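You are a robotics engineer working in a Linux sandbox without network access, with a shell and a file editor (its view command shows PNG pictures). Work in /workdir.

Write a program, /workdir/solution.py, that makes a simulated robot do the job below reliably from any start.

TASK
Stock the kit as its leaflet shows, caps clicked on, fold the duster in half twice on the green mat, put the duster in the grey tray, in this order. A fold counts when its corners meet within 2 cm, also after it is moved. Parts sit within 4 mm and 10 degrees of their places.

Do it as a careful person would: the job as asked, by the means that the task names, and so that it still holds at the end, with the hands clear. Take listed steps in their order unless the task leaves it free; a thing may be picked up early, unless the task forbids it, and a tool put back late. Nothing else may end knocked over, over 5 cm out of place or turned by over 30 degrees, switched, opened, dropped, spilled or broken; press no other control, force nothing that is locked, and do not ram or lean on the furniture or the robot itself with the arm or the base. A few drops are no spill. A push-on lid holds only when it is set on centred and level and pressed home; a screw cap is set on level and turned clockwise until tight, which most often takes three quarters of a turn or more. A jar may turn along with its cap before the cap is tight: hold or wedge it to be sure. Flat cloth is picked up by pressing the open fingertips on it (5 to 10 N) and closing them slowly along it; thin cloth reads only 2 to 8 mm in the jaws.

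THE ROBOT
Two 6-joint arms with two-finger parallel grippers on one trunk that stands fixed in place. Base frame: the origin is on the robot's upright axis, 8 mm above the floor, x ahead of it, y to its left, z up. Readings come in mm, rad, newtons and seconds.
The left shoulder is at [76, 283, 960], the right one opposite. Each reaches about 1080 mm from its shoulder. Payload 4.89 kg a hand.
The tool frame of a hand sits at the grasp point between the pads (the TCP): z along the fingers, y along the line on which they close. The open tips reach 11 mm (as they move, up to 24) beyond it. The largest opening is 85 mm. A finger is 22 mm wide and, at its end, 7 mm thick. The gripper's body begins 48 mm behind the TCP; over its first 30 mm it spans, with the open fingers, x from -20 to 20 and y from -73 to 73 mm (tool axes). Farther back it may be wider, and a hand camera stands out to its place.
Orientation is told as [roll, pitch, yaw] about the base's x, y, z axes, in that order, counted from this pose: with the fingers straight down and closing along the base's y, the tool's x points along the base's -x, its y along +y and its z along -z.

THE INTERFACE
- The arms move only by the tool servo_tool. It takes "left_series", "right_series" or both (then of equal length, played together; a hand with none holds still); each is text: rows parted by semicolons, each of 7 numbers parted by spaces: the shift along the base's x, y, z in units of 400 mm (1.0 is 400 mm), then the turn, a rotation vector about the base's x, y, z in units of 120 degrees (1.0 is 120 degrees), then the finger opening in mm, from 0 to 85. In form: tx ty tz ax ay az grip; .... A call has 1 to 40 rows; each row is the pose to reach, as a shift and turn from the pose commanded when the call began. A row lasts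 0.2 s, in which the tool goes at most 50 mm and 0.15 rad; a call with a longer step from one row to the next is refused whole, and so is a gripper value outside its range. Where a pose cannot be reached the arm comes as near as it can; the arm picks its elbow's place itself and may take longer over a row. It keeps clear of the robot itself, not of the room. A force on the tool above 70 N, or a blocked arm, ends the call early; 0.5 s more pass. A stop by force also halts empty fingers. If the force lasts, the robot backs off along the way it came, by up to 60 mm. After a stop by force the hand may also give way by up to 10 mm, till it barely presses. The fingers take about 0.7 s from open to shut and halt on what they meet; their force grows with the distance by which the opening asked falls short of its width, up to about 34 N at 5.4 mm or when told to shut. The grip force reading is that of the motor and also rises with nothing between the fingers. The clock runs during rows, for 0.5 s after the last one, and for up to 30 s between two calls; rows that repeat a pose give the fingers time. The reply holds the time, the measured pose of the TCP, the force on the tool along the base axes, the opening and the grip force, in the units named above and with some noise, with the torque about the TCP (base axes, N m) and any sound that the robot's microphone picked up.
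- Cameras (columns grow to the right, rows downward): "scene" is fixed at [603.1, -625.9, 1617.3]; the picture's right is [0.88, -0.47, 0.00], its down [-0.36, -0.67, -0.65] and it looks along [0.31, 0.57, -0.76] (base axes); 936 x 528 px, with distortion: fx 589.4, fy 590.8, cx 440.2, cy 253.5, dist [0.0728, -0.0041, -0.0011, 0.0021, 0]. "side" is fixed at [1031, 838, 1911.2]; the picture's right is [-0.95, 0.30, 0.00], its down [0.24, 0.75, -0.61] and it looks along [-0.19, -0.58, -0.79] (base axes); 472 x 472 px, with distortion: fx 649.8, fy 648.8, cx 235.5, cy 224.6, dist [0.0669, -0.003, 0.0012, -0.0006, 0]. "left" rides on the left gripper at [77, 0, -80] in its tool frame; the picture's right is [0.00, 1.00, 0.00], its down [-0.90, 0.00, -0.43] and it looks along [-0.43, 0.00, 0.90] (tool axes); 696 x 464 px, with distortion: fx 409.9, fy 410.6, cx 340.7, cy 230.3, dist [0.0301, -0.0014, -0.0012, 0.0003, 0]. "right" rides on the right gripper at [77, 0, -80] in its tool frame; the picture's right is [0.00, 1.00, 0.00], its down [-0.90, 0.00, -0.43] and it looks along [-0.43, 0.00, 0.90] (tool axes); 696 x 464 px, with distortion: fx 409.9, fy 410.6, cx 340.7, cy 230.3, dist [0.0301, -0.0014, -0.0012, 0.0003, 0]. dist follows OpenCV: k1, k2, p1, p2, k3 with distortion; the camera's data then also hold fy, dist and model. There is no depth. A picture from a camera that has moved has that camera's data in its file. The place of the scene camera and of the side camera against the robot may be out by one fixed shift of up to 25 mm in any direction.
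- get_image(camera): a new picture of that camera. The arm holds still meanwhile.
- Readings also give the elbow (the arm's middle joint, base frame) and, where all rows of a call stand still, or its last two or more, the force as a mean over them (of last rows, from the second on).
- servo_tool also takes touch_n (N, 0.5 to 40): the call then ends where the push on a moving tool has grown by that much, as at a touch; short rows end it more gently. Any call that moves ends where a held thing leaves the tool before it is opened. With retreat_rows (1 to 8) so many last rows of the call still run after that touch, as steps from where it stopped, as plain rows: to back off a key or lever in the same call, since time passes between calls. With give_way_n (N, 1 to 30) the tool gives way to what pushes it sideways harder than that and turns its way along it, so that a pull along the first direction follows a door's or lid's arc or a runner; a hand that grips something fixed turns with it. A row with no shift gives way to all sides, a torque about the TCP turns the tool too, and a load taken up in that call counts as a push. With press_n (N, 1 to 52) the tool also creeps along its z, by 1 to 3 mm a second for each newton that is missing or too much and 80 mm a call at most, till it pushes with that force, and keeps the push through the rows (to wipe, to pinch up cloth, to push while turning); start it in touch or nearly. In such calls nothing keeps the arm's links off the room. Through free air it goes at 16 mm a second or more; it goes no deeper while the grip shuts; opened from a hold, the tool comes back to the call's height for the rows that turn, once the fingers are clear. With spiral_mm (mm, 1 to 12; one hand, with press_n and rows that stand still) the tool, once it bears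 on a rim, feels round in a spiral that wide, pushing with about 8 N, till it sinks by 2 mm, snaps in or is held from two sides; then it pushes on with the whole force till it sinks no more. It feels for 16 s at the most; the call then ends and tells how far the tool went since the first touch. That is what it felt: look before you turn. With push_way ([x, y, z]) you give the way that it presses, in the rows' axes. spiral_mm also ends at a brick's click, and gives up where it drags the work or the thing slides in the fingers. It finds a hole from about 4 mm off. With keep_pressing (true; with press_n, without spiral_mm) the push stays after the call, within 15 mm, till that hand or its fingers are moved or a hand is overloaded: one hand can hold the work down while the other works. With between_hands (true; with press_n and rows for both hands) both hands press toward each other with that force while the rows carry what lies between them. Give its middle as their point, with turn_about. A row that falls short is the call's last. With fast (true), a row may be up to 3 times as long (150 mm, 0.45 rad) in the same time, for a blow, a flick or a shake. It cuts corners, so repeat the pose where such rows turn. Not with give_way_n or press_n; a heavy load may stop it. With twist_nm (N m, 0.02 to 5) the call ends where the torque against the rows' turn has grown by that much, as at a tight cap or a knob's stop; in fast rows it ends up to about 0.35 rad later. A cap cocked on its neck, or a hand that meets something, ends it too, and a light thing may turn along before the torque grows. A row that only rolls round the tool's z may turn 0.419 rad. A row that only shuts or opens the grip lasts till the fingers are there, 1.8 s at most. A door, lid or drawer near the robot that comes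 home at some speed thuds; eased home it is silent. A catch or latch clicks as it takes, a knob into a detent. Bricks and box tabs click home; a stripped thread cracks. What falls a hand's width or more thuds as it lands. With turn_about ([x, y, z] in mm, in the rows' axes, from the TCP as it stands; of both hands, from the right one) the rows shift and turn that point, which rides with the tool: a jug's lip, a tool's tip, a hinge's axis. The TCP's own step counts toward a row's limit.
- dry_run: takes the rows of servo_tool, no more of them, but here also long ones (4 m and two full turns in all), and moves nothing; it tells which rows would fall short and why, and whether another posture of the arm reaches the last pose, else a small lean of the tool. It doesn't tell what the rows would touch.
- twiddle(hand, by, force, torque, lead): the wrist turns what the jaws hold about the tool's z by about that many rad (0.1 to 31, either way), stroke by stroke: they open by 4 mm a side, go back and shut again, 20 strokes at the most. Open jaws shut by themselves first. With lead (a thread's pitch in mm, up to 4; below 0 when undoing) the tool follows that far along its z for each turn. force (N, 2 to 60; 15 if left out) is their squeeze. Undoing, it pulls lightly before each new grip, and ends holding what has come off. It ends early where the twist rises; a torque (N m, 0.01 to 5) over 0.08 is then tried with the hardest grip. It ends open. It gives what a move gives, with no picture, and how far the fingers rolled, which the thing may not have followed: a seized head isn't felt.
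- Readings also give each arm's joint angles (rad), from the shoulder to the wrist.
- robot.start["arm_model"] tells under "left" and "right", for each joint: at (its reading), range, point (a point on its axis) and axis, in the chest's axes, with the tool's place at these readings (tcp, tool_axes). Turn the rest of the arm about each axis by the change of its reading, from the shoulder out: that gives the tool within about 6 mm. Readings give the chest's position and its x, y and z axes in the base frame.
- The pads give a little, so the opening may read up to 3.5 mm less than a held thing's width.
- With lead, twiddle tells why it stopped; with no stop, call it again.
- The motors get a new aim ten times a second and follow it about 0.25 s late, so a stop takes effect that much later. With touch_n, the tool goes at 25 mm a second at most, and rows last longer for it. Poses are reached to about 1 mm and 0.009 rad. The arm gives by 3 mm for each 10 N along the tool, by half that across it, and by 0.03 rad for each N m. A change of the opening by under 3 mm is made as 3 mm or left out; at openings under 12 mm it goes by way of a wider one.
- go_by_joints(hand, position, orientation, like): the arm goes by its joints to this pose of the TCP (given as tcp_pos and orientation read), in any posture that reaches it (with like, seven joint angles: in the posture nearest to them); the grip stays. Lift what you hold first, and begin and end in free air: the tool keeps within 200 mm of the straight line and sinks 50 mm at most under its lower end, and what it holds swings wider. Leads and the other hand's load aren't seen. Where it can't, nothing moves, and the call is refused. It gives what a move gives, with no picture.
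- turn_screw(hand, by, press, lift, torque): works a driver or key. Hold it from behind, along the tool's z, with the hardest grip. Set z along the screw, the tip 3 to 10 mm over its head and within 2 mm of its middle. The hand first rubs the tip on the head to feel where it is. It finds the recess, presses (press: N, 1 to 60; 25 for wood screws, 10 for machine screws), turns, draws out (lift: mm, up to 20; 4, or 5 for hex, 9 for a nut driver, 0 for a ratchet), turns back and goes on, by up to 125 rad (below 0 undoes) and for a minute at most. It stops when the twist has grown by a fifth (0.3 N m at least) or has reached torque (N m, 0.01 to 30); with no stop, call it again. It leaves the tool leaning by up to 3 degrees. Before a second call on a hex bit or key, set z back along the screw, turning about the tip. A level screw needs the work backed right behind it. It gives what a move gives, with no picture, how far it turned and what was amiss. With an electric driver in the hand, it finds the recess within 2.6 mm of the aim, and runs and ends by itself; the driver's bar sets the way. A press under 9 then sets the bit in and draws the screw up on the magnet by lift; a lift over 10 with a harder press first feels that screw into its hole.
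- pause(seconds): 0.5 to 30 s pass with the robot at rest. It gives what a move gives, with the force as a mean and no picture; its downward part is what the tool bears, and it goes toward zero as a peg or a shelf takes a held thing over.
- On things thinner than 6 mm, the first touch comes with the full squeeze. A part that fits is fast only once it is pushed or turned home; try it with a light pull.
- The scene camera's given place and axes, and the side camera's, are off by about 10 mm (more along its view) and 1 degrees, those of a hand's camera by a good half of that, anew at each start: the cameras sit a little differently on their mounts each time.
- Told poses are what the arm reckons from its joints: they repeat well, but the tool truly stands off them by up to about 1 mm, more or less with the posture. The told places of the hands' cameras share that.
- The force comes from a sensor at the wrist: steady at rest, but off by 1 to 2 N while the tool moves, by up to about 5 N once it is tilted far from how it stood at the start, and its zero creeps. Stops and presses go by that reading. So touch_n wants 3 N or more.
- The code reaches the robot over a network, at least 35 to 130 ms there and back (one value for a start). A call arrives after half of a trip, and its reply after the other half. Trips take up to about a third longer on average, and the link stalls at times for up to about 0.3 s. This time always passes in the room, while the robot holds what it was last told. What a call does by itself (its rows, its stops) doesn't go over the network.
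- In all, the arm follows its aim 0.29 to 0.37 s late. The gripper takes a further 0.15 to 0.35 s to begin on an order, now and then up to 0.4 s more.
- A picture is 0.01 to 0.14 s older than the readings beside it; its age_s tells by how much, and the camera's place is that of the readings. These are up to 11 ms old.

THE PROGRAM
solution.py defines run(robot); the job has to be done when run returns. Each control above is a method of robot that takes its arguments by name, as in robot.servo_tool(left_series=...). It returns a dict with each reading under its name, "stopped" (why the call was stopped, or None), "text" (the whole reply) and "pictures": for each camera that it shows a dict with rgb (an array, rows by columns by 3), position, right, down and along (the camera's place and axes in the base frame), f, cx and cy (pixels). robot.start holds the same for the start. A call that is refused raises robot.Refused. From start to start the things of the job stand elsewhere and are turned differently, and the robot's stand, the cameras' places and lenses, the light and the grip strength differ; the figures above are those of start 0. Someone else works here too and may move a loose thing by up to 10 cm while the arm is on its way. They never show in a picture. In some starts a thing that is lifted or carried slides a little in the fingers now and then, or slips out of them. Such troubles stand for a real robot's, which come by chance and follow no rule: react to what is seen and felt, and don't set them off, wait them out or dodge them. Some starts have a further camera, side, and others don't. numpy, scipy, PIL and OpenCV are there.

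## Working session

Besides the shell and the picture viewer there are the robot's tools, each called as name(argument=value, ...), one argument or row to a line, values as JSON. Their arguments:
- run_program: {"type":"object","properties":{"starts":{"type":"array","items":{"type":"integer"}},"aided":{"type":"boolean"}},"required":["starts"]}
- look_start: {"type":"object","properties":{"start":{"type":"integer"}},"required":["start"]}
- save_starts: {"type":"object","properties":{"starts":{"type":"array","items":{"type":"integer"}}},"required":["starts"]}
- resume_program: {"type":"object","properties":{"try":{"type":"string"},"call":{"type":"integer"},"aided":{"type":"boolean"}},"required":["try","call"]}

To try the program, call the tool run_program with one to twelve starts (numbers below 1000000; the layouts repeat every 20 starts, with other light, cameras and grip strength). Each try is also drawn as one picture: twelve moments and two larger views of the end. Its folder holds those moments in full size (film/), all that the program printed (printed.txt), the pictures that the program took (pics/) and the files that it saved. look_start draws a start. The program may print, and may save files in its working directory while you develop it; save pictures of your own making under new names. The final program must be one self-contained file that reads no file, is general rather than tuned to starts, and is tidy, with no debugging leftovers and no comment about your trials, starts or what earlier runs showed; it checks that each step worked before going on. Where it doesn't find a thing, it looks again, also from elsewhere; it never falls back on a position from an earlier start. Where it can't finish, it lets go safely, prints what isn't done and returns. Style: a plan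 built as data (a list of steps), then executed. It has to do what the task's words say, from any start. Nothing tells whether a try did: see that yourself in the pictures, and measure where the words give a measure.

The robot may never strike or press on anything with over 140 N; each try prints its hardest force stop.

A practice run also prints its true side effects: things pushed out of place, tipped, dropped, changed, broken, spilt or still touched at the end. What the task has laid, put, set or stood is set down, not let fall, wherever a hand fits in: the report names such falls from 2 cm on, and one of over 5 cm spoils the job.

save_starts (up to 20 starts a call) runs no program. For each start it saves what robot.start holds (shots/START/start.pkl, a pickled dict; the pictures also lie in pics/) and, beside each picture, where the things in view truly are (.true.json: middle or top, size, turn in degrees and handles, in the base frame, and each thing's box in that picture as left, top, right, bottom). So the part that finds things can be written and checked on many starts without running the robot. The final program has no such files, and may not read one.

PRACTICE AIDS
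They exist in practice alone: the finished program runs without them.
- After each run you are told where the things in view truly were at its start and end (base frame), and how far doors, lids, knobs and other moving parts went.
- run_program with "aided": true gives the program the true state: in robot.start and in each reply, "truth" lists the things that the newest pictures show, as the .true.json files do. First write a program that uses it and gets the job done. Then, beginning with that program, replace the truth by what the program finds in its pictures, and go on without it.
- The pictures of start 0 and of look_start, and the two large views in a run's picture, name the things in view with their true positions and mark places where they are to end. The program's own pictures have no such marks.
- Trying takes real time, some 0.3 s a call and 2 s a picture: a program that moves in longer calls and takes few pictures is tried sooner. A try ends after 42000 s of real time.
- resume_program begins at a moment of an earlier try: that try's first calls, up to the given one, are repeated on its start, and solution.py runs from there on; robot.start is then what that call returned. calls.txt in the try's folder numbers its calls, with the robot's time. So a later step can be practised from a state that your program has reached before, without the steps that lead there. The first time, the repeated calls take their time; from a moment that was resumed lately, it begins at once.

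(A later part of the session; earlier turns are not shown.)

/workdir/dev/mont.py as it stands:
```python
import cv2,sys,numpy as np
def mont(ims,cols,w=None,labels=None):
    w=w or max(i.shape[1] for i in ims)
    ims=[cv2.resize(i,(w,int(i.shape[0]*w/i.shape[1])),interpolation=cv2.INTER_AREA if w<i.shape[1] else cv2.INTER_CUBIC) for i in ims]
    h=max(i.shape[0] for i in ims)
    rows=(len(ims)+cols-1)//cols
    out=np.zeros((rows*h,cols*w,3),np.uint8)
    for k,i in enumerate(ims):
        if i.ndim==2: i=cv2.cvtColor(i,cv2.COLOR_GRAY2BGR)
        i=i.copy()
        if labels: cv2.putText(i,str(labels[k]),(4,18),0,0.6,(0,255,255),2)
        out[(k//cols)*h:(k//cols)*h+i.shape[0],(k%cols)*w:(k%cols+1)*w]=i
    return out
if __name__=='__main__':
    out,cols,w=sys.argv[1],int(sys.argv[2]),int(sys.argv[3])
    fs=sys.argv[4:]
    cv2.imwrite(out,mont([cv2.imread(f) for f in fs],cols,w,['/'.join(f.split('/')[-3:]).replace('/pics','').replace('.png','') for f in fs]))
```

View /workdir/v/a.png

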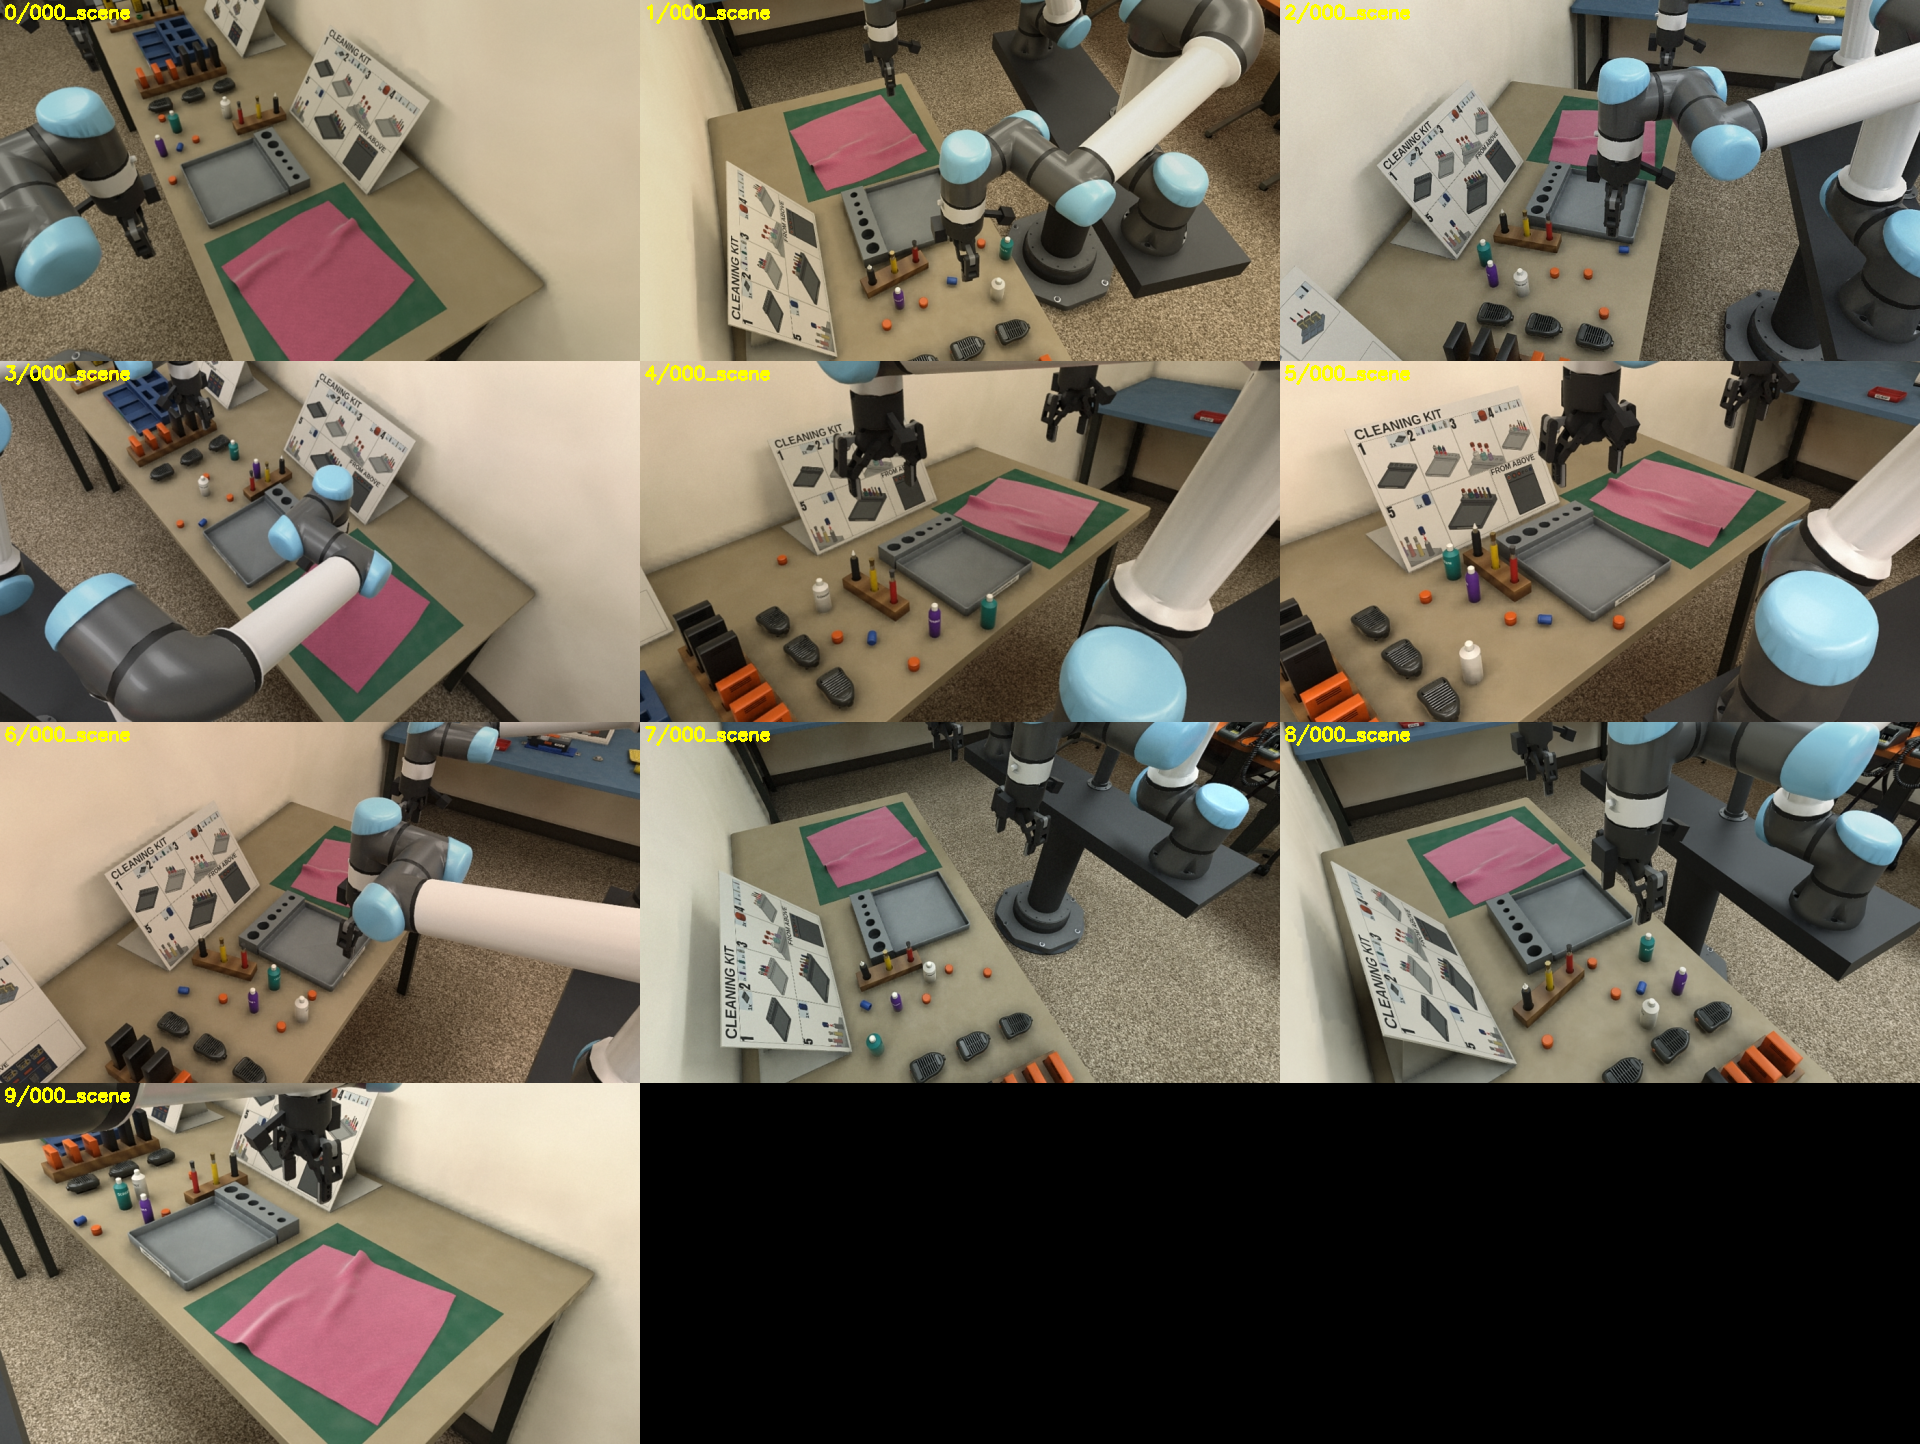

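View /workdir/v/b.png

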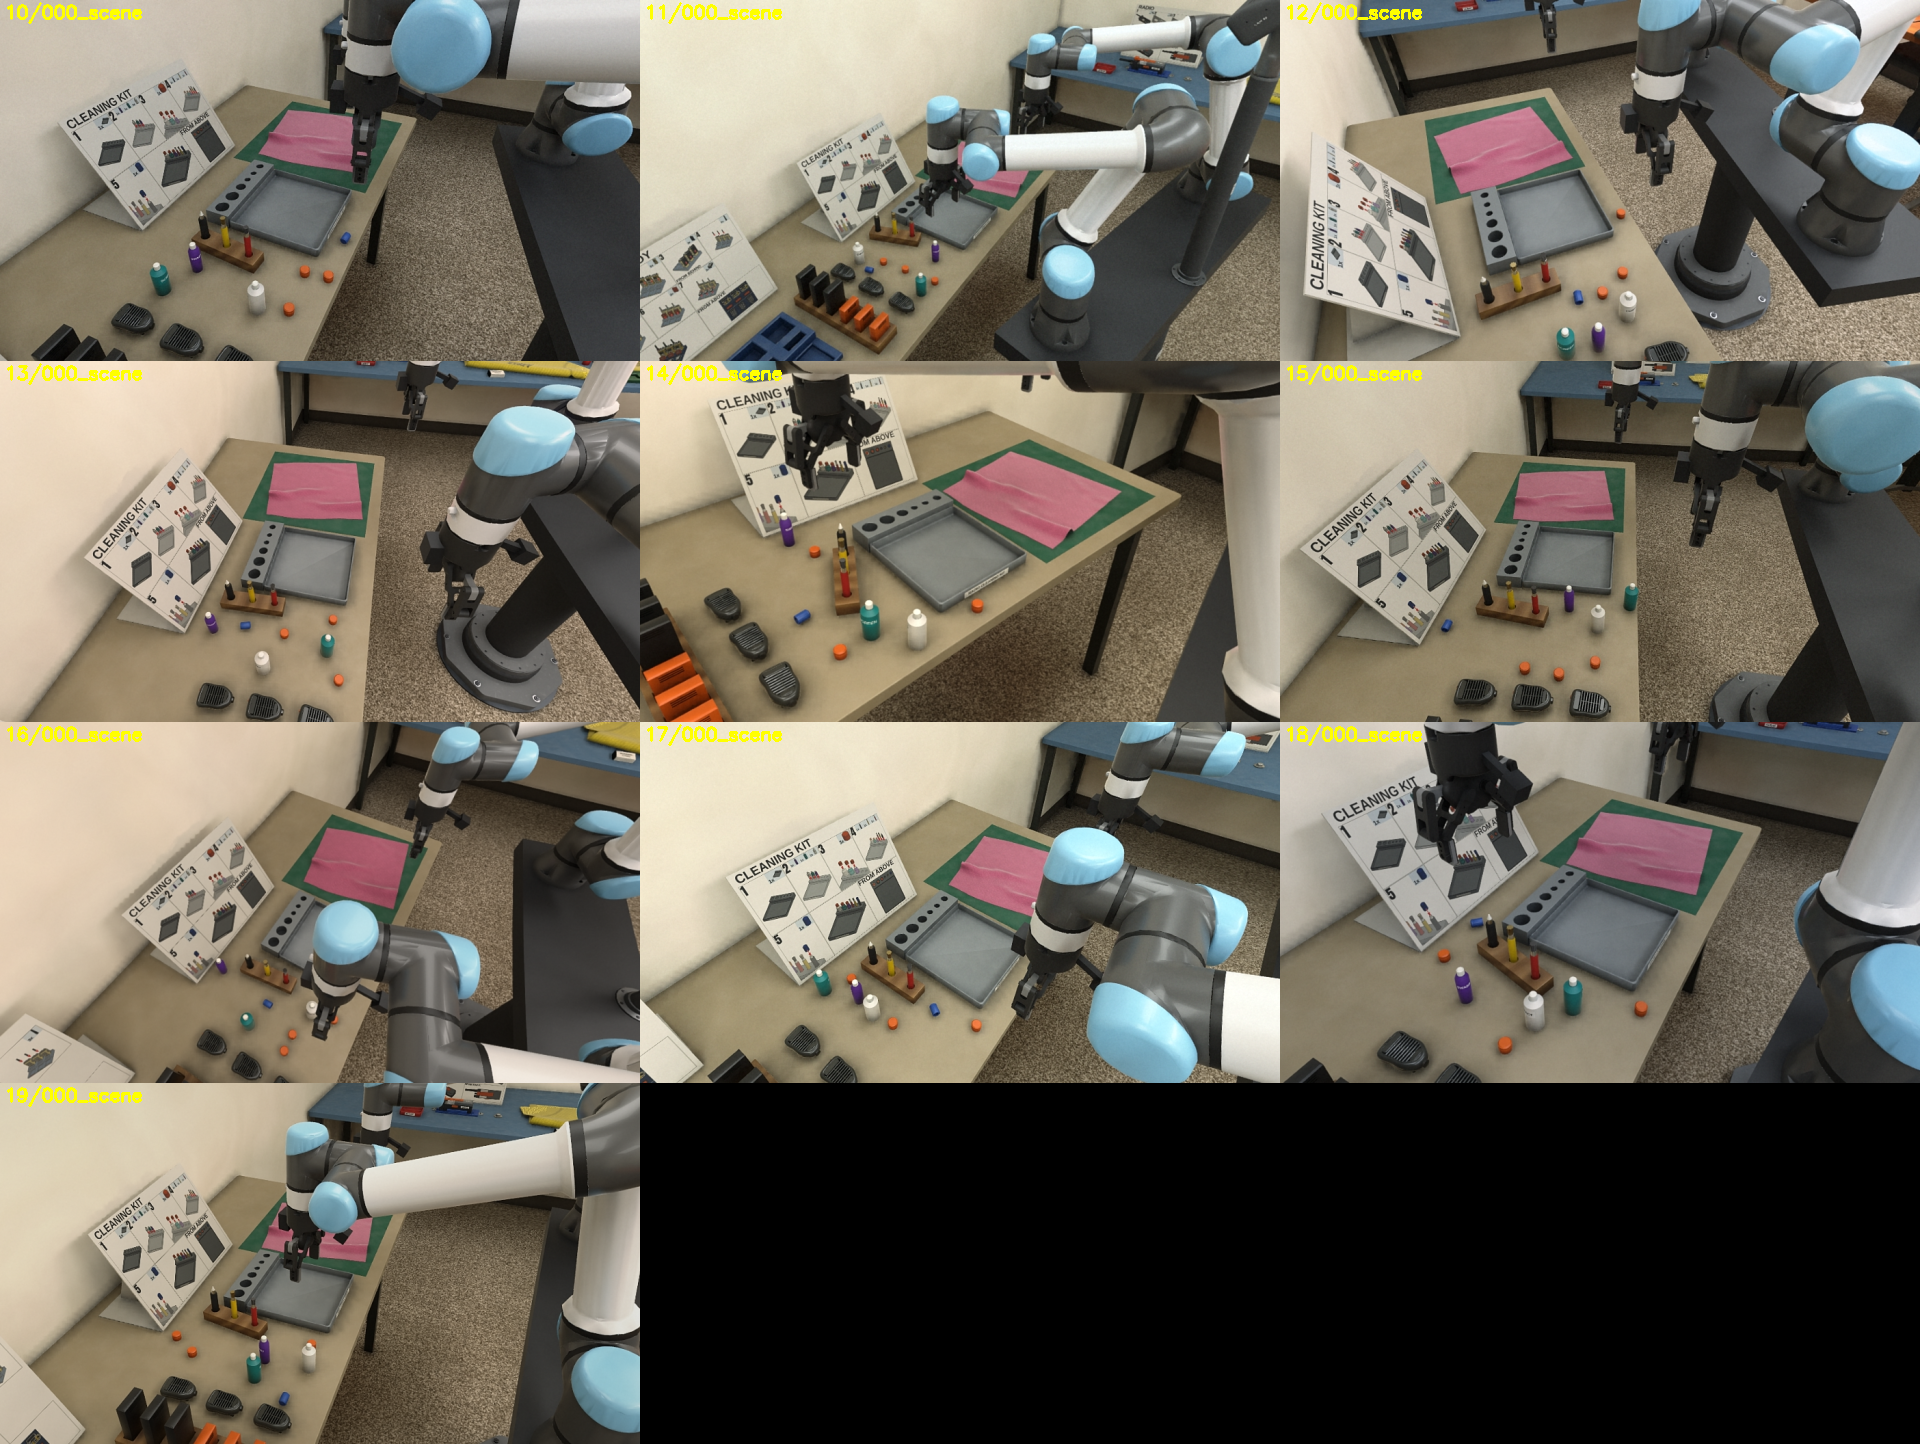

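```bash
cd /workdir; cat > dev/truth.py <<'E'
import json,glob,numpy as np
def truth(s):
    out=[]
    for f in glob.glob(f'/workdir/shots/{s}/pics/*.true.json'):
        for t in json.load(open(f))['things']:
            t=dict(t); t.pop('box',None)
            if t not in out: out.append(t)
    return out
if __name__=='__main__':
  for s in range(20):
    T=truth(s)
    tray=[t for t in T if t['name']=='grey tray'][0]
    a=np.radians(tray['yaw']+90); R=np.array([[np.cos(a),np.sin(a)],[-np.sin(a),np.cos(a)]])
    rel=lambda p: tuple(int(v) for v in R@(np.array(p[:2])-tray['top'][:2]))
    print('==',s,'tray',tray['top'],tray['yaw']+90)
    o=[]
    for t in sorted(T,key=lambda t:t['name']):
        if t['name'] in('grey tray','spare battery pack'):continue
        p=t.get('centre',t.get('top'))
        n=''.join(w[:3] for w in t['name'].split())
        o.append(f"{n}{rel(p)}"+(f"t{t['tilt']}y{int(t['yaw'])}" if t.get('tilt') else '')+(f"top{t['top_z']-p[2]}" if n=='dus' else ''))
    print(' '.join(o).replace(', ',','))
E
python3 dev/truth.py
```

```text
== 0 tray [781.0, 111.0, 731.0] 1.0
botcap(-150,84) botcap(-102,358) botcap(-39,213) brabru(169,192) conclebot(90,275) conpen(229,189) dus(66,-359)top20.0 gremat(66,-359) pencap(-93,202)t90y-120 scrclebot(-75,289) smamic(-90,415) smamic(21,415) sofbru(109,195) swatub(-143,203)
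== 1 tray [621.0, 170.0, 745.0] 7.0
botcap(173,290) botcap(75,269) botcap(-124,165) brabru(115,172) conclebot(-98,314) conpen(175,181) dus(82,-344)top22.0 gremat(66,-359) pencap(-10,240)t90y158 scrclebot(-169,217) smamic(19,415) smamic(-92,414) sofbru(56,162) swatub(129,252) talbatpac(47,535)
== 2 tray [687.0, 162.0, 746.0] -4.0
botcap(-32,245) botcap(46,263) botcap(-94,343) brabru(146,177) conclebot(103,331) conpen(206,179) dus(64,-335)top23.0 gremat(66,-360) pencap(-99,147)t90y-172 scrclebot(221,270) smamic(-92,414) smamic(20,414) sofbru(86,175) swatub(177,325)
== 3 tray [636.0, 22.0, 743.0] -12.0
botcap(-150,196) botcap(29,191) botcap(16,315) brabru(159,162) bruhol(159,162) conclebot(-18,261) conpen(219,164) dus(71,-337)top22.0 gremat(68,-359) pencap(-92,158)t90y5 scrclebot(146,338) smamic(19,415) smamic(-92,414) sofbru(99,161) swatub(156,219)
== 4 tray [582.0, 255.0, 748.0] 13.0
botcap(19,345) botcap(331,300) botcap(-135,282) brabru(64,219) bruhol(64,219) conclebot(118,315) conpen(124,224) dus(71,-348)top23.0 gremat(65,-360) pencap(-30,299)t90y-31 scrclebot(-160,100) smamic(-91,414) smamic(20,414) sofbru(5,213) swatub(-103,198)
== 5 tray [542.0, 397.0, 738.0] 14.0
botcap(-152,88) botcap(148,309) botcap(-9,227) brabru(112,168) bruhol(112,168) clekit(32,0) conclebot(-66,348) conpen(172,170) dus(69,-369)top21.0 gremat(62,-359) pencap(-54,182)t90y56 scrclebot(174,229) smamic(-87,415) sofbru(52,168) swatub(87,239)
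== 6 tray [747.0, 106.0, 729.0] 3.0
botcap(97,289) botcap(-70,277) botcap(-82,158) brabru(164,202) clekit(32,0) conclebot(-94,225) conpen(222,216) dus(68,-347)top22.0 gremat(65,-359) pencap(196,324)t90y-152 scrclebot(17,182) smamic(-89,415) smamic(22,415) sofbru(105,187) swatub(16,269)
== 7 tray [795.0, 106.0, 731.0] -9.0
botcap(-1,217) botcap(85,268) botcap(-90,268) brabru(143,158) conclebot(52,215) conpen(204,158) dus(67,-373)top23.0 gremat(63,-360) pencap(228,222)t90y-59 scrclebot(231,330) smamic(-87,415) sofbru(84,159) swatub(156,257)
== 8 tray [568.0, 77.0, 746.0] 1.0
botcap(219,285) botcap(44,267) botcap(44,173) brabru(162,192) bruhol(162,192) conclebot(26,351) conpen(220,208) dus(67,-334)top23.0 gremat(66,-360) pencap(-10,285)t90y36 scrclebot(-75,217) smamic(20,415) smamic(132,415) sofbru(105,176) swatub(-75,326)
== 9 tray [583.0, 246.0, 747.0] 7.0
botcap(-1,153) botcap(-151,200) botcap(152,272) brabru(153,161) conclebot(1,270) conpen(213,163) dus(56,-368)top22.0 gremat(63,-360) pencap(-161,263)t90y22 scrclebot(-50,261) smamic(-87,415) smamic(23,415) sofbru(93,160) swatub(-45,152)
== 10 tray [708.0, -77.0, 749.0] -12.0
botcap(-117,272) botcap(-108,173) botcap(-159,165) brabru(77,190) bruhol(77,190) clekit(31,0) conclebot(-56,290) conpen(136,185) dus(69,-367)top22.0 gremat(63,-359) pencap(-155,42)t90y73 scrclebot(143,330) smamic(-88,415) sofbru(16,194) swatub(113,255)
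== 11 tray [611.0, 258.0, 745.0] 13.0
botcap(-115,287) botcap(-10,295) botcap(68,306) brabru(107,193) conclebot(138,340) conpen(164,213) dus(64,-359)top20.0 gremat(65,-360) pencap(82,358)t90y29 scrclebot(-103,342) smamic(-90,415) smamic(20,414) sofbru(50,174) swatub(-61,204)
== 12 tray [652.0, 209.0, 737.0] 10.0
botcap(-159,63) botcap(-31,252) botcap(-90,223) brabru(131,193) bruhol(131,193) conclebot(-58,310) conpen(190,194) dus(67,-332)top23.0 gremat(65,-359) pencap(19,243)t90y-89 scrclebot(75,336) smamic(-90,414) smamic(21,415) sofbru(71,191) swatub(16,348)
== 13 tray [846.0, 100.0, 730.0] -10.0
botcap(27,236) botcap(-122,320) botcap(-88,171) brabru(130,170) conclebot(54,328) conpen(190,172) dus(62,-360)top21.0 gremat(63,-360) pencap(131,235)t90y-173 scrclebot(-84,256) smamic(-88,415) sofbru(71,166) swatub(210,259)
== 14 tray [628.0, 35.0, 744.0] -15.0
botcap(182,211) botcap(-84,309) botcap(-150,55) brabru(64,208) bruhol(64,208) conclebot(-145,194) conpen(116,180) dus(67,-333)top23.0 gremat(66,-360) pencap(29,319)t90y-98 scrclebot(-78,243) smamic(19,415) smamic(-92,414) sofbru(11,236) swatub(251,236)
== 15 tray [780.0, 44.0, 731.0] 8.0
botcap(-92,317) botcap(-19,354) botcap(54,348) brabru(117,207) clekit(32,0) conclebot(-89,224) conpen(176,200) dus(79,-344)top22.0 gremat(66,-359) pencap(258,263)t90y-83 scrclebot(-165,148) smamic(-91,414) sofbru(57,214) swatub(-16,175)
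== 16 tray [700.0, 89.0, 747.0] -9.0
botcap(-35,336) botcap(-33,292) botcap(-114,202) brabru(112,185) conclebot(-51,216) conpen(172,191) dus(63,-360)top20.0 gremat(64,-360) pencap(69,257)t90y-10 scrclebot(84,328) smamic(-89,415) smamic(23,415) sofbru(53,180) swatub(244,237)
== 17 tray [751.0, 168.0, 732.0] 1.0
botcap(179,244) botcap(-130,160) botcap(20,269) brabru(102,182) bruhol(102,182) conclebot(72,278) conpen(162,183) dus(62,-360)top20.0 gremat(63,-360) pencap(-32,186)t90y-30 scrclebot(210,302) smamic(-88,415) smamic(23,415) sofbru(42,181) swatub(125,271)
== 18 tray [522.0, 319.0, 748.0] 9.0
botcap(-144,148) botcap(13,325) botcap(236,232) brabru(103,184) bruhol(103,184) conclebot(0,263) conpen(161,171) dus(73,-345)top24.0 gremat(67,-359) pencap(246,126)t90y56 scrclebot(-40,204) smamic(18,415) smamic(130,416) sofbru(44,196) swatub(133,284)
== 19 tray [733.0, 145.0, 730.0] 6.0
botcap(239,265) botcap(174,301) botcap(-88,178) brabru(123,170) bruhol(123,170) conclebot(-104,245) conpen(183,162) dus(65,-350)top22.0 gremat(63,-359) pencap(-86,353)t90y98 scrclebot(1,317) smamic(-88,415) smamic(23,415) sofbru(63,177) swatub(0,259)
```

```bash
cd /workdir; cat > dev/lib0.py <<'E'
import numpy as np, cv2, pickle, time
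from scipy.spatial.transform import Rotation as Rot
DOWN = np.diag([-1.0, 1.0, -1.0])
def rz(a): return Rot.from_euler('z', a).as_matrix()
def ry(a): return Rot.from_euler('y', a).as_matrix()
def rx(a): return Rot.from_euler('x', a).as_matrix()
def att(yaw=0.0, lean=0.0):
    return rz(yaw) @ ry(-lean) @ DOWN
class Bot:
    def __init__(s, robot):
        s.r = robot; s.last = robot.start; s.grip = {h: min(85,robot.start[h+'_gripper_width']) for h in ('left','right')}
    def pose(s, h):
        return np.array(s.last[h+'_tcp_pos'], float), Rot.from_euler('xyz', s.last[h+'_orientation']).as_matrix() @ DOWN
    def rows(s, h, way, step=45, turn=0.14):
        p0, R0 = s.pose(h); p, R = p0, R0; out = []
        for w in way:
            q = p if w[0] is None else np.array(w[0], float); Q = R if w[1] is None else w[1]
            if len(w) > 2 and w[2] is not None: s.grip[h] = w[2]
            rv = Rot.from_matrix(Q @ R.T).as_rotvec()
            n = int(max(1, np.ceil(np.linalg.norm(q-p)/step), np.ceil(np.linalg.norm(rv)/turn)))
            for k in range(1, n+1):
                pk = p+(q-p)*k/n; Rk = Rot.from_rotvec(rv*k/n).as_matrix() @ R
                out.append([*((pk-p0)/400), *(Rot.from_matrix(Rk @ R0.T).as_rotvec()/np.radians(120)), s.grip[h]])
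            p, R = q, Q
        return out
    def send(s, h, rows, **kw):
        txt = '; '.join(' '.join('%.6f' % v for v in r) for r in rows)
        s.last = s.r.servo_tool(**{h+'_series': txt}, **kw)
        return s.last
    def move(s, h, p=None, R=None, g=None, step=45, hold=0, **kw):
        rows = s.rows(h, [(p, R, g)], step); rows += [rows[-1]]*hold
        r = s.send(h, rows, **kw)
        if r['stopped']: print('STOP', r['stopped'])
        if p is not None and np.linalg.norm(s.pose(h)[0]-p) > 3 and not kw: print('short', p, s.pose(h)[0], r['text'][:300])
        return r
    def look(s, h, target, dist, yaw, lean, up=0.0):
        R = att(yaw, lean)
        along = R @ np.array([-0.43, 0, 0.903]); dn = R @ np.array([-0.903, 0, -0.43])
        d = along - up*dn; d /= np.linalg.norm(d)
        p = np.array(target)-dist*d - R @ np.array([77, 0, -80])
        s.move(h, p, R)
        return s.r.get_image(camera=h)
def find(tr, name): return [t for t in tr if t['name'] == name]
E
cat > dev/e1.py <<'E'
def run(robot):
    b = Bot(robot); T = robot.start['truth']
    print(T if not isinstance(T,list) else [t['name'] for t in T])
    tray = find(T,'grey tray')[0]; a = np.radians(tray['yaw']+90); o = np.array(tray['top'])-[0,0,4]
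    W = lambda x,y,z: o+rz(a)@np.array([x,y,z])
    t=time.time()
    r=b.move('left', W(0,200,300), att(a)); print(r['text'], r.keys(), r['pictures'].keys(), time.time()-t)
    r=robot.get_image(camera='left'); print(r['text'], r.keys(), time.time()-t)
    b.look('left', W(340,50,130), 380, a, 0.65, 0.15)
    for y in (160,50,-60):
        b.look('left', W(370,y,190), 200, a, 0.65, 0.15)
        b.look('left', W(320,y,70), 200, a, 0.65, 0.15)
    b.move('left', W(0,0,250), att(a))
    b.look('left', W(140,0,30), 220, a, -0.3, 0.15)
    b.look('left', W(30,0,30), 380, a, -0.3, 0.15)
    b.look('right', W(65,-360,0), 520, a, -0.3, 0.15)
    print(time.time()-t)
E
cat dev/lib0.py dev/e1.py > solution.py
```

```text
(no output)
```

run_program(
  starts=[5],
  aided=true,
)

```text
start 5: the program ran to its end; ended at 23 s after 23 calls; force stops 0; side effects: none; picture: runs/002_start5/film.png
truly, at the start (base frame, mm): contact cleaner bottle middle [393.0, 719.0, 774.0], turned 56.0 degrees; screen cleaner bottle middle [656.0, 662.0, 774.0], turned -172.0 degrees; swab tube middle [569.0, 651.0, 774.0], turned 145.0 degrees; soft brush middle [552.0, 573.0, 792.0], turned -75.0 degrees; brass brush middle [610.0, 588.0, 792.0], turned -75.0 degrees; contact pen middle [668.0, 604.0, 789.0], turned -75.0 degrees; bottle cap middle [373.0, 446.0, 743.0], turned 172.0 degrees; bottle cap middle [611.0, 733.0, 743.0], turned 28.0 degrees; bottle cap middle [478.0, 615.0, 743.0], turned -98.0 degrees; pen cap middle [445.0, 561.0, 743.0], turned 56.0 degrees; duster middle [699.0, 55.0, 736.0], its own corners [[478.0, 130.0, 736.0], [616.0, -167.0, 735.0], [915.0, -14.0, 735.0], [786.0, 258.0, 735.0]], 97% lying open; green mat top [690.0,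 63.0, 734.0], turned -76.0 degrees; grey tray top [542.0, 397.0, 738.0], turned -76.0 degrees; brush holder middle [610.0, 588.0, 748.0], turned -75.0 degrees; cleaning kit middle [574.0, 405.0, 754.0], turned -76.0 degrees; small microphone middle [357.0, 779.0, 749.0], turned -79.0 degrees
truly, at the end (base frame, mm): contact cleaner bottle middle [393.0, 719.0, 774.0], turned 56.0 degrees; screen cleaner bottle middle [656.0, 662.0, 774.0], turned -172.0 degrees; swab tube middle [569.0, 651.0, 774.0], turned 145.0 degrees; soft brush middle [552.0, 573.0, 792.0], turned -75.0 degrees; brass brush middle [610.0, 588.0, 792.0], turned -75.0 degrees; contact pen middle [668.0, 604.0, 789.0], turned -75.0 degrees; bottle cap middle [373.0, 446.0, 743.0], turned 172.0 degrees; bottle cap middle [611.0, 733.0, 743.0], turned 28.0 degrees; bottle cap middle [478.0, 615.0, 743.0], turned -98.0 degrees; pen cap middle [445.0, 561.0, 743.0], turned 56.0 degrees; duster middle [699.0, 55.0, 736.0], its own corners [[478.0, 130.0, 736.0], [616.0, -167.0, 735.0], [915.0, -14.0, 735.0], [786.0, 258.0, 735.0]], 97% lying open; green mat top [690.0, 63.0, 734.0], turned -76.0 degrees; grey tray top [542.0, 397.0, 738.0], turned -76.0 degrees; cleaning kit middle [574.0, 405.0, 754.0], turned -76.0 degrees; brush holder middle [610.0, 588.0, 748.0], turned -75.0 degrees; cleaning kit leaflet middle [850.0, 560.0, 867.0], turned -76.0 degrees
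['contact cleaner bottle', 'screen cleaner bottle', 'swab tube', 'soft brush', 'brass brush', 'contact pen', 'bottle cap', 'bottle cap', 'bottle cap', 'pen cap', 'duster', 'green mat', 'grey tray', 'brush holder', 'cleaning kit', 'small microphone']
time_s: 1.4
left_tcp_pos: [494.0, 591.7, 1033.6]
left_orientation: [-0.003, 0.005, 0.246]
left_ft_force: [-0.5, 0.3, -0.2]
left_torque: [-0.08, -0.08, -0.02]
left_gripper_width: 85.2
left_gripper_force: 0.0
left_joint angles: [-0.668, -0.068, 0.0, 1.916, 1.843, 1.569, -0.422]
left_elbow: [42.0, 397.0, 1383.9]
right_tcp_pos: [560.9, 6.2, 987.9]
right_orientation: [0.0, -0.002, -0.002]
right_ft_force: [-0.6, -0.4, -0.4]
right_torque: [0.04, -0.08, 0.01]
right_gripper_width: 85.2
right_gripper_force: 0.0
right_joint angles: [0.499, 0.412, 0.0, 1.468, 1.881, 1.571, 0.501]
right_elbow: [206.0, -332.0, 1349.2]
left joints allow a turn about the tool's z of: [2.618, -3.491]
chest position: [0.1, 0.2, 959.9]
chest axes: [[1.0, -0.0001, 0.0], [0.0001, 1.0, -0.0001], [0.0, 0.0001, 1.0]] dict_keys(['stopped', 'text', 'time_s', 'left_tcp_pos', 'left_orientation', 'left_ft_force', 'left_torque', 'left_gripper_width', 'left_gripper_force', 'left_joint angles', 'left_elbow', 'right_tcp_pos', 'right_orientation', 'right_ft_force', 'right_torque', 'right_gripper_width', 'right_gripper_force', 'right_joint angles', 'right_elbow', "left joints allow a turn about the tool's z of", 'chest position', 'chest axes', 'truth', 'pictures']) dict_keys([]) 0.6277673244476318
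taken dict_keys(['stopped', 'text', 'taken', 'truth', 'pictures']) 1.3183355331420898
short [ 742.85330149   76.05744596 1154.81282822] [ 681.6   52.2 1098.6] time_s: 22.6
left_tcp_pos: [621.3, 417.0, 1044.2]
left_orientation: [0.0, 0.298, 0.244]
left_ft_force: [0.6, 0.5, 0.2]
left_torque: [-0.07, 0.08, 0.02]
left_gripper_width: 85.2
left_gripper_force: 0.0
left_joint angles: [-0.236, 0.319, 0.0, 1.403, 1.422, 1.569, 0.007]
left_elbow: [191.1, 444.0, 1364
17.714311838150024
```

```bash
cd /workdir; ls runs/002_start5 runs/002_start5/pics; cat runs/002_start5/calls.txt | cut -c1-200 | head; python3 dev/mont.py v/a.png 3 696 $(ls runs/002_start5/pics/*left.png | sed -n 4,9p)
```

```text
runs/002_start5:
calls.txt
film
film.png
pics
printed.txt
solution.py

runs/002_start5/pics:
000_left.json
000_left.png
000_right.json
000_right.png
000_scene.json
000_scene.png
000_side.json
000_side.png
002_left.json
002_left.png
004_left.json
004_left.png
007_left.json
007_left.png
009_left.json
009_left.png
011_left.json
011_left.png
014_left.json
014_left.png
016_left.json
016_left.png
018_left.json
018_left.png
022_left.json
022_left.png
024_left.json
024_left.png
027_right.json
027_right.png
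1 1.4 s servo_tool
2 1.6 s get_image
3 3.6 s servo_tool
4 3.9 s get_image
5 5.7 s servo_tool
6 5.8 s get_image
7 7.3 s servo_tool
8 7.5 s get_image
9 9.1 s servo_tool
10 9.3 s get_image
```

View /workdir/v/a.png

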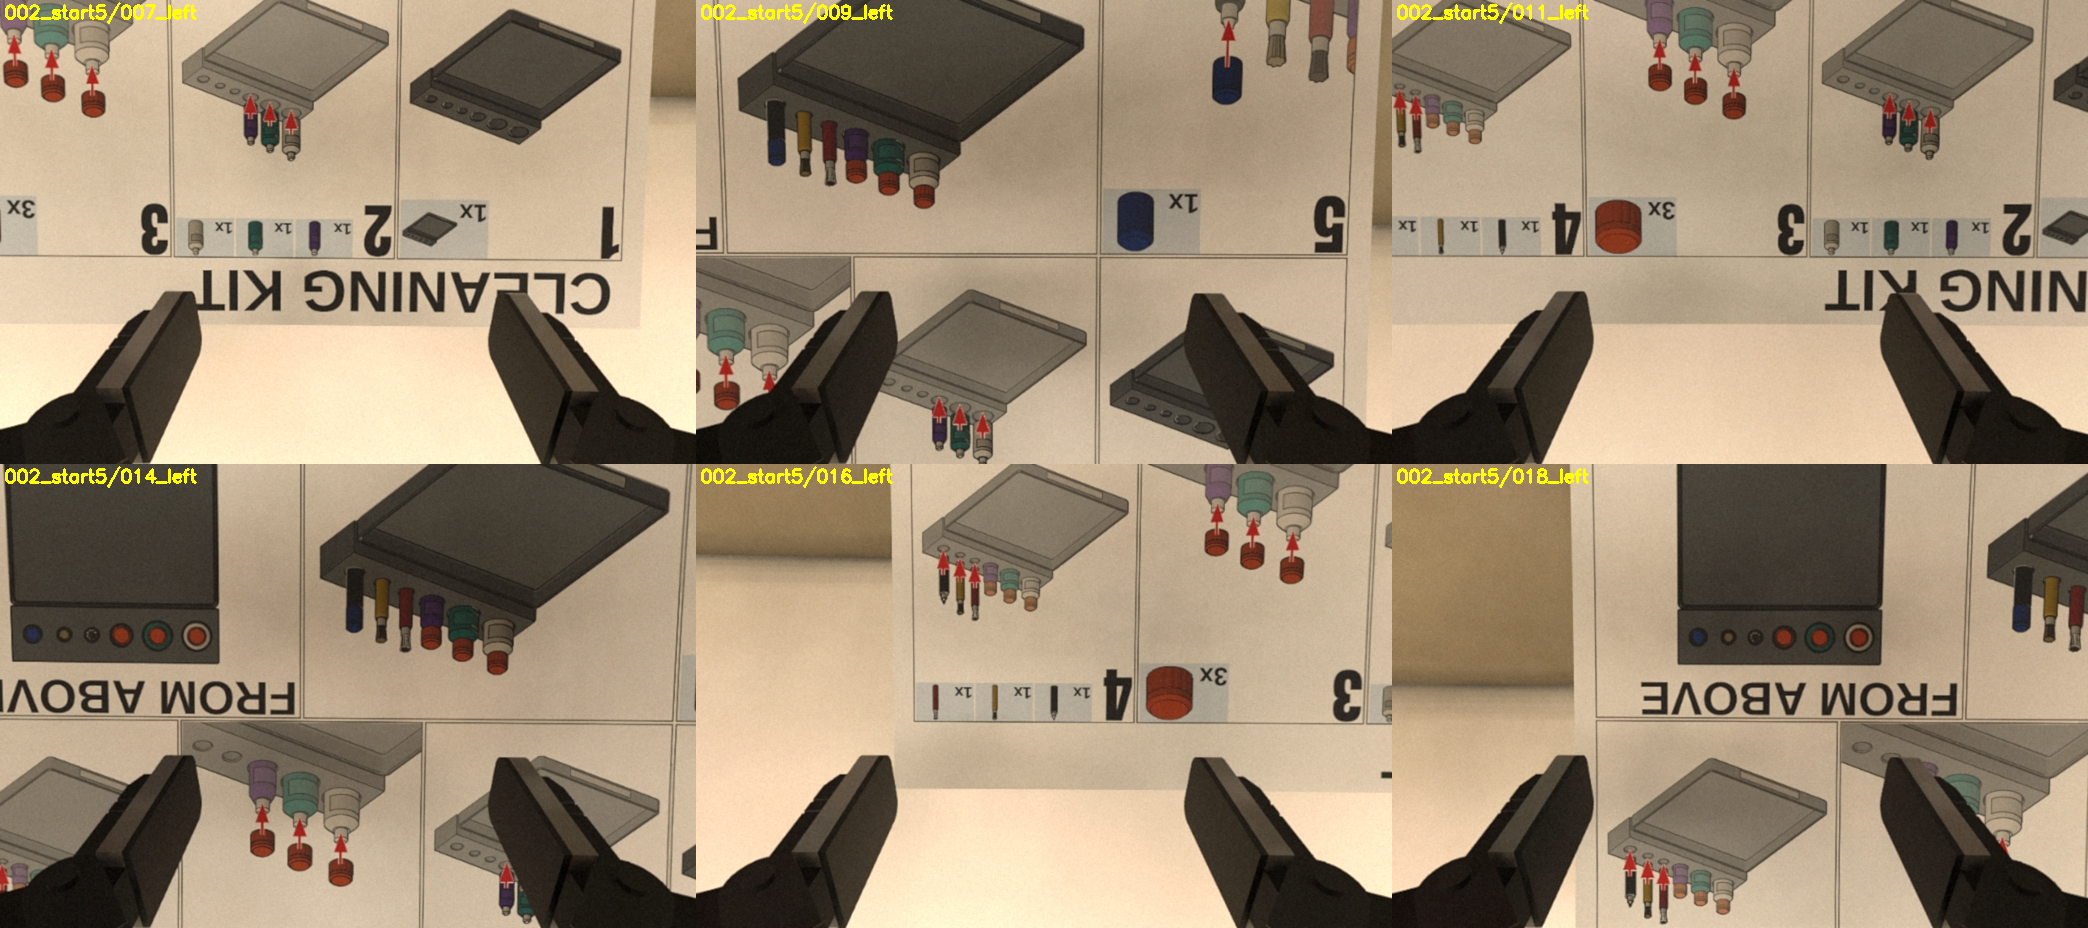

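```bash
cd /workdir; P=runs/002_start5/pics; python3 dev/mont.py v/a.png 3 696 $P/002_left.png $P/004_left.png $P/022_left.png $P/024_left.png $P/027_right.png $P/000_left.png; python3 - <<'E'
import sys; sys.path.insert(0,'dev')
from truth import truth
for t in truth(5): 
    if t['name'] in ('brush holder','cleaning kit','duster'): print(t)
E
```

```text
{'name': 'duster', 'centre': [699.0, 55.0, 736.0], 'corners': [[478.0, 130.0, 736.0], [616.0, -167.0, 735.0], [915.0, -14.0, 735.0], [786.0, 258.0, 735.0]], 'top_z': 757.0, 'own_corners': [[478.0, 130.0, 736.0], [616.0, -167.0, 735.0], [915.0, -14.0, 735.0], [786.0, 258.0, 735.0]], 'lies_open': 0.97}
{'name': 'brush holder', 'centre': [610.0, 588.0, 748.0], 'size': [44.0, 170.0, 28.0], 'yaw': -75.0, 'tilt': 0, 'foot_top_z': [734.0, 762.0]}
{'name': 'cleaning kit', 'centre': [574.0, 405.0, 754.0], 'size': [240.0, 300.0, 40.0], 'yaw': -76.0, 'tilt': 0, 'foot_top_z': [734.0, 774.0]}
```

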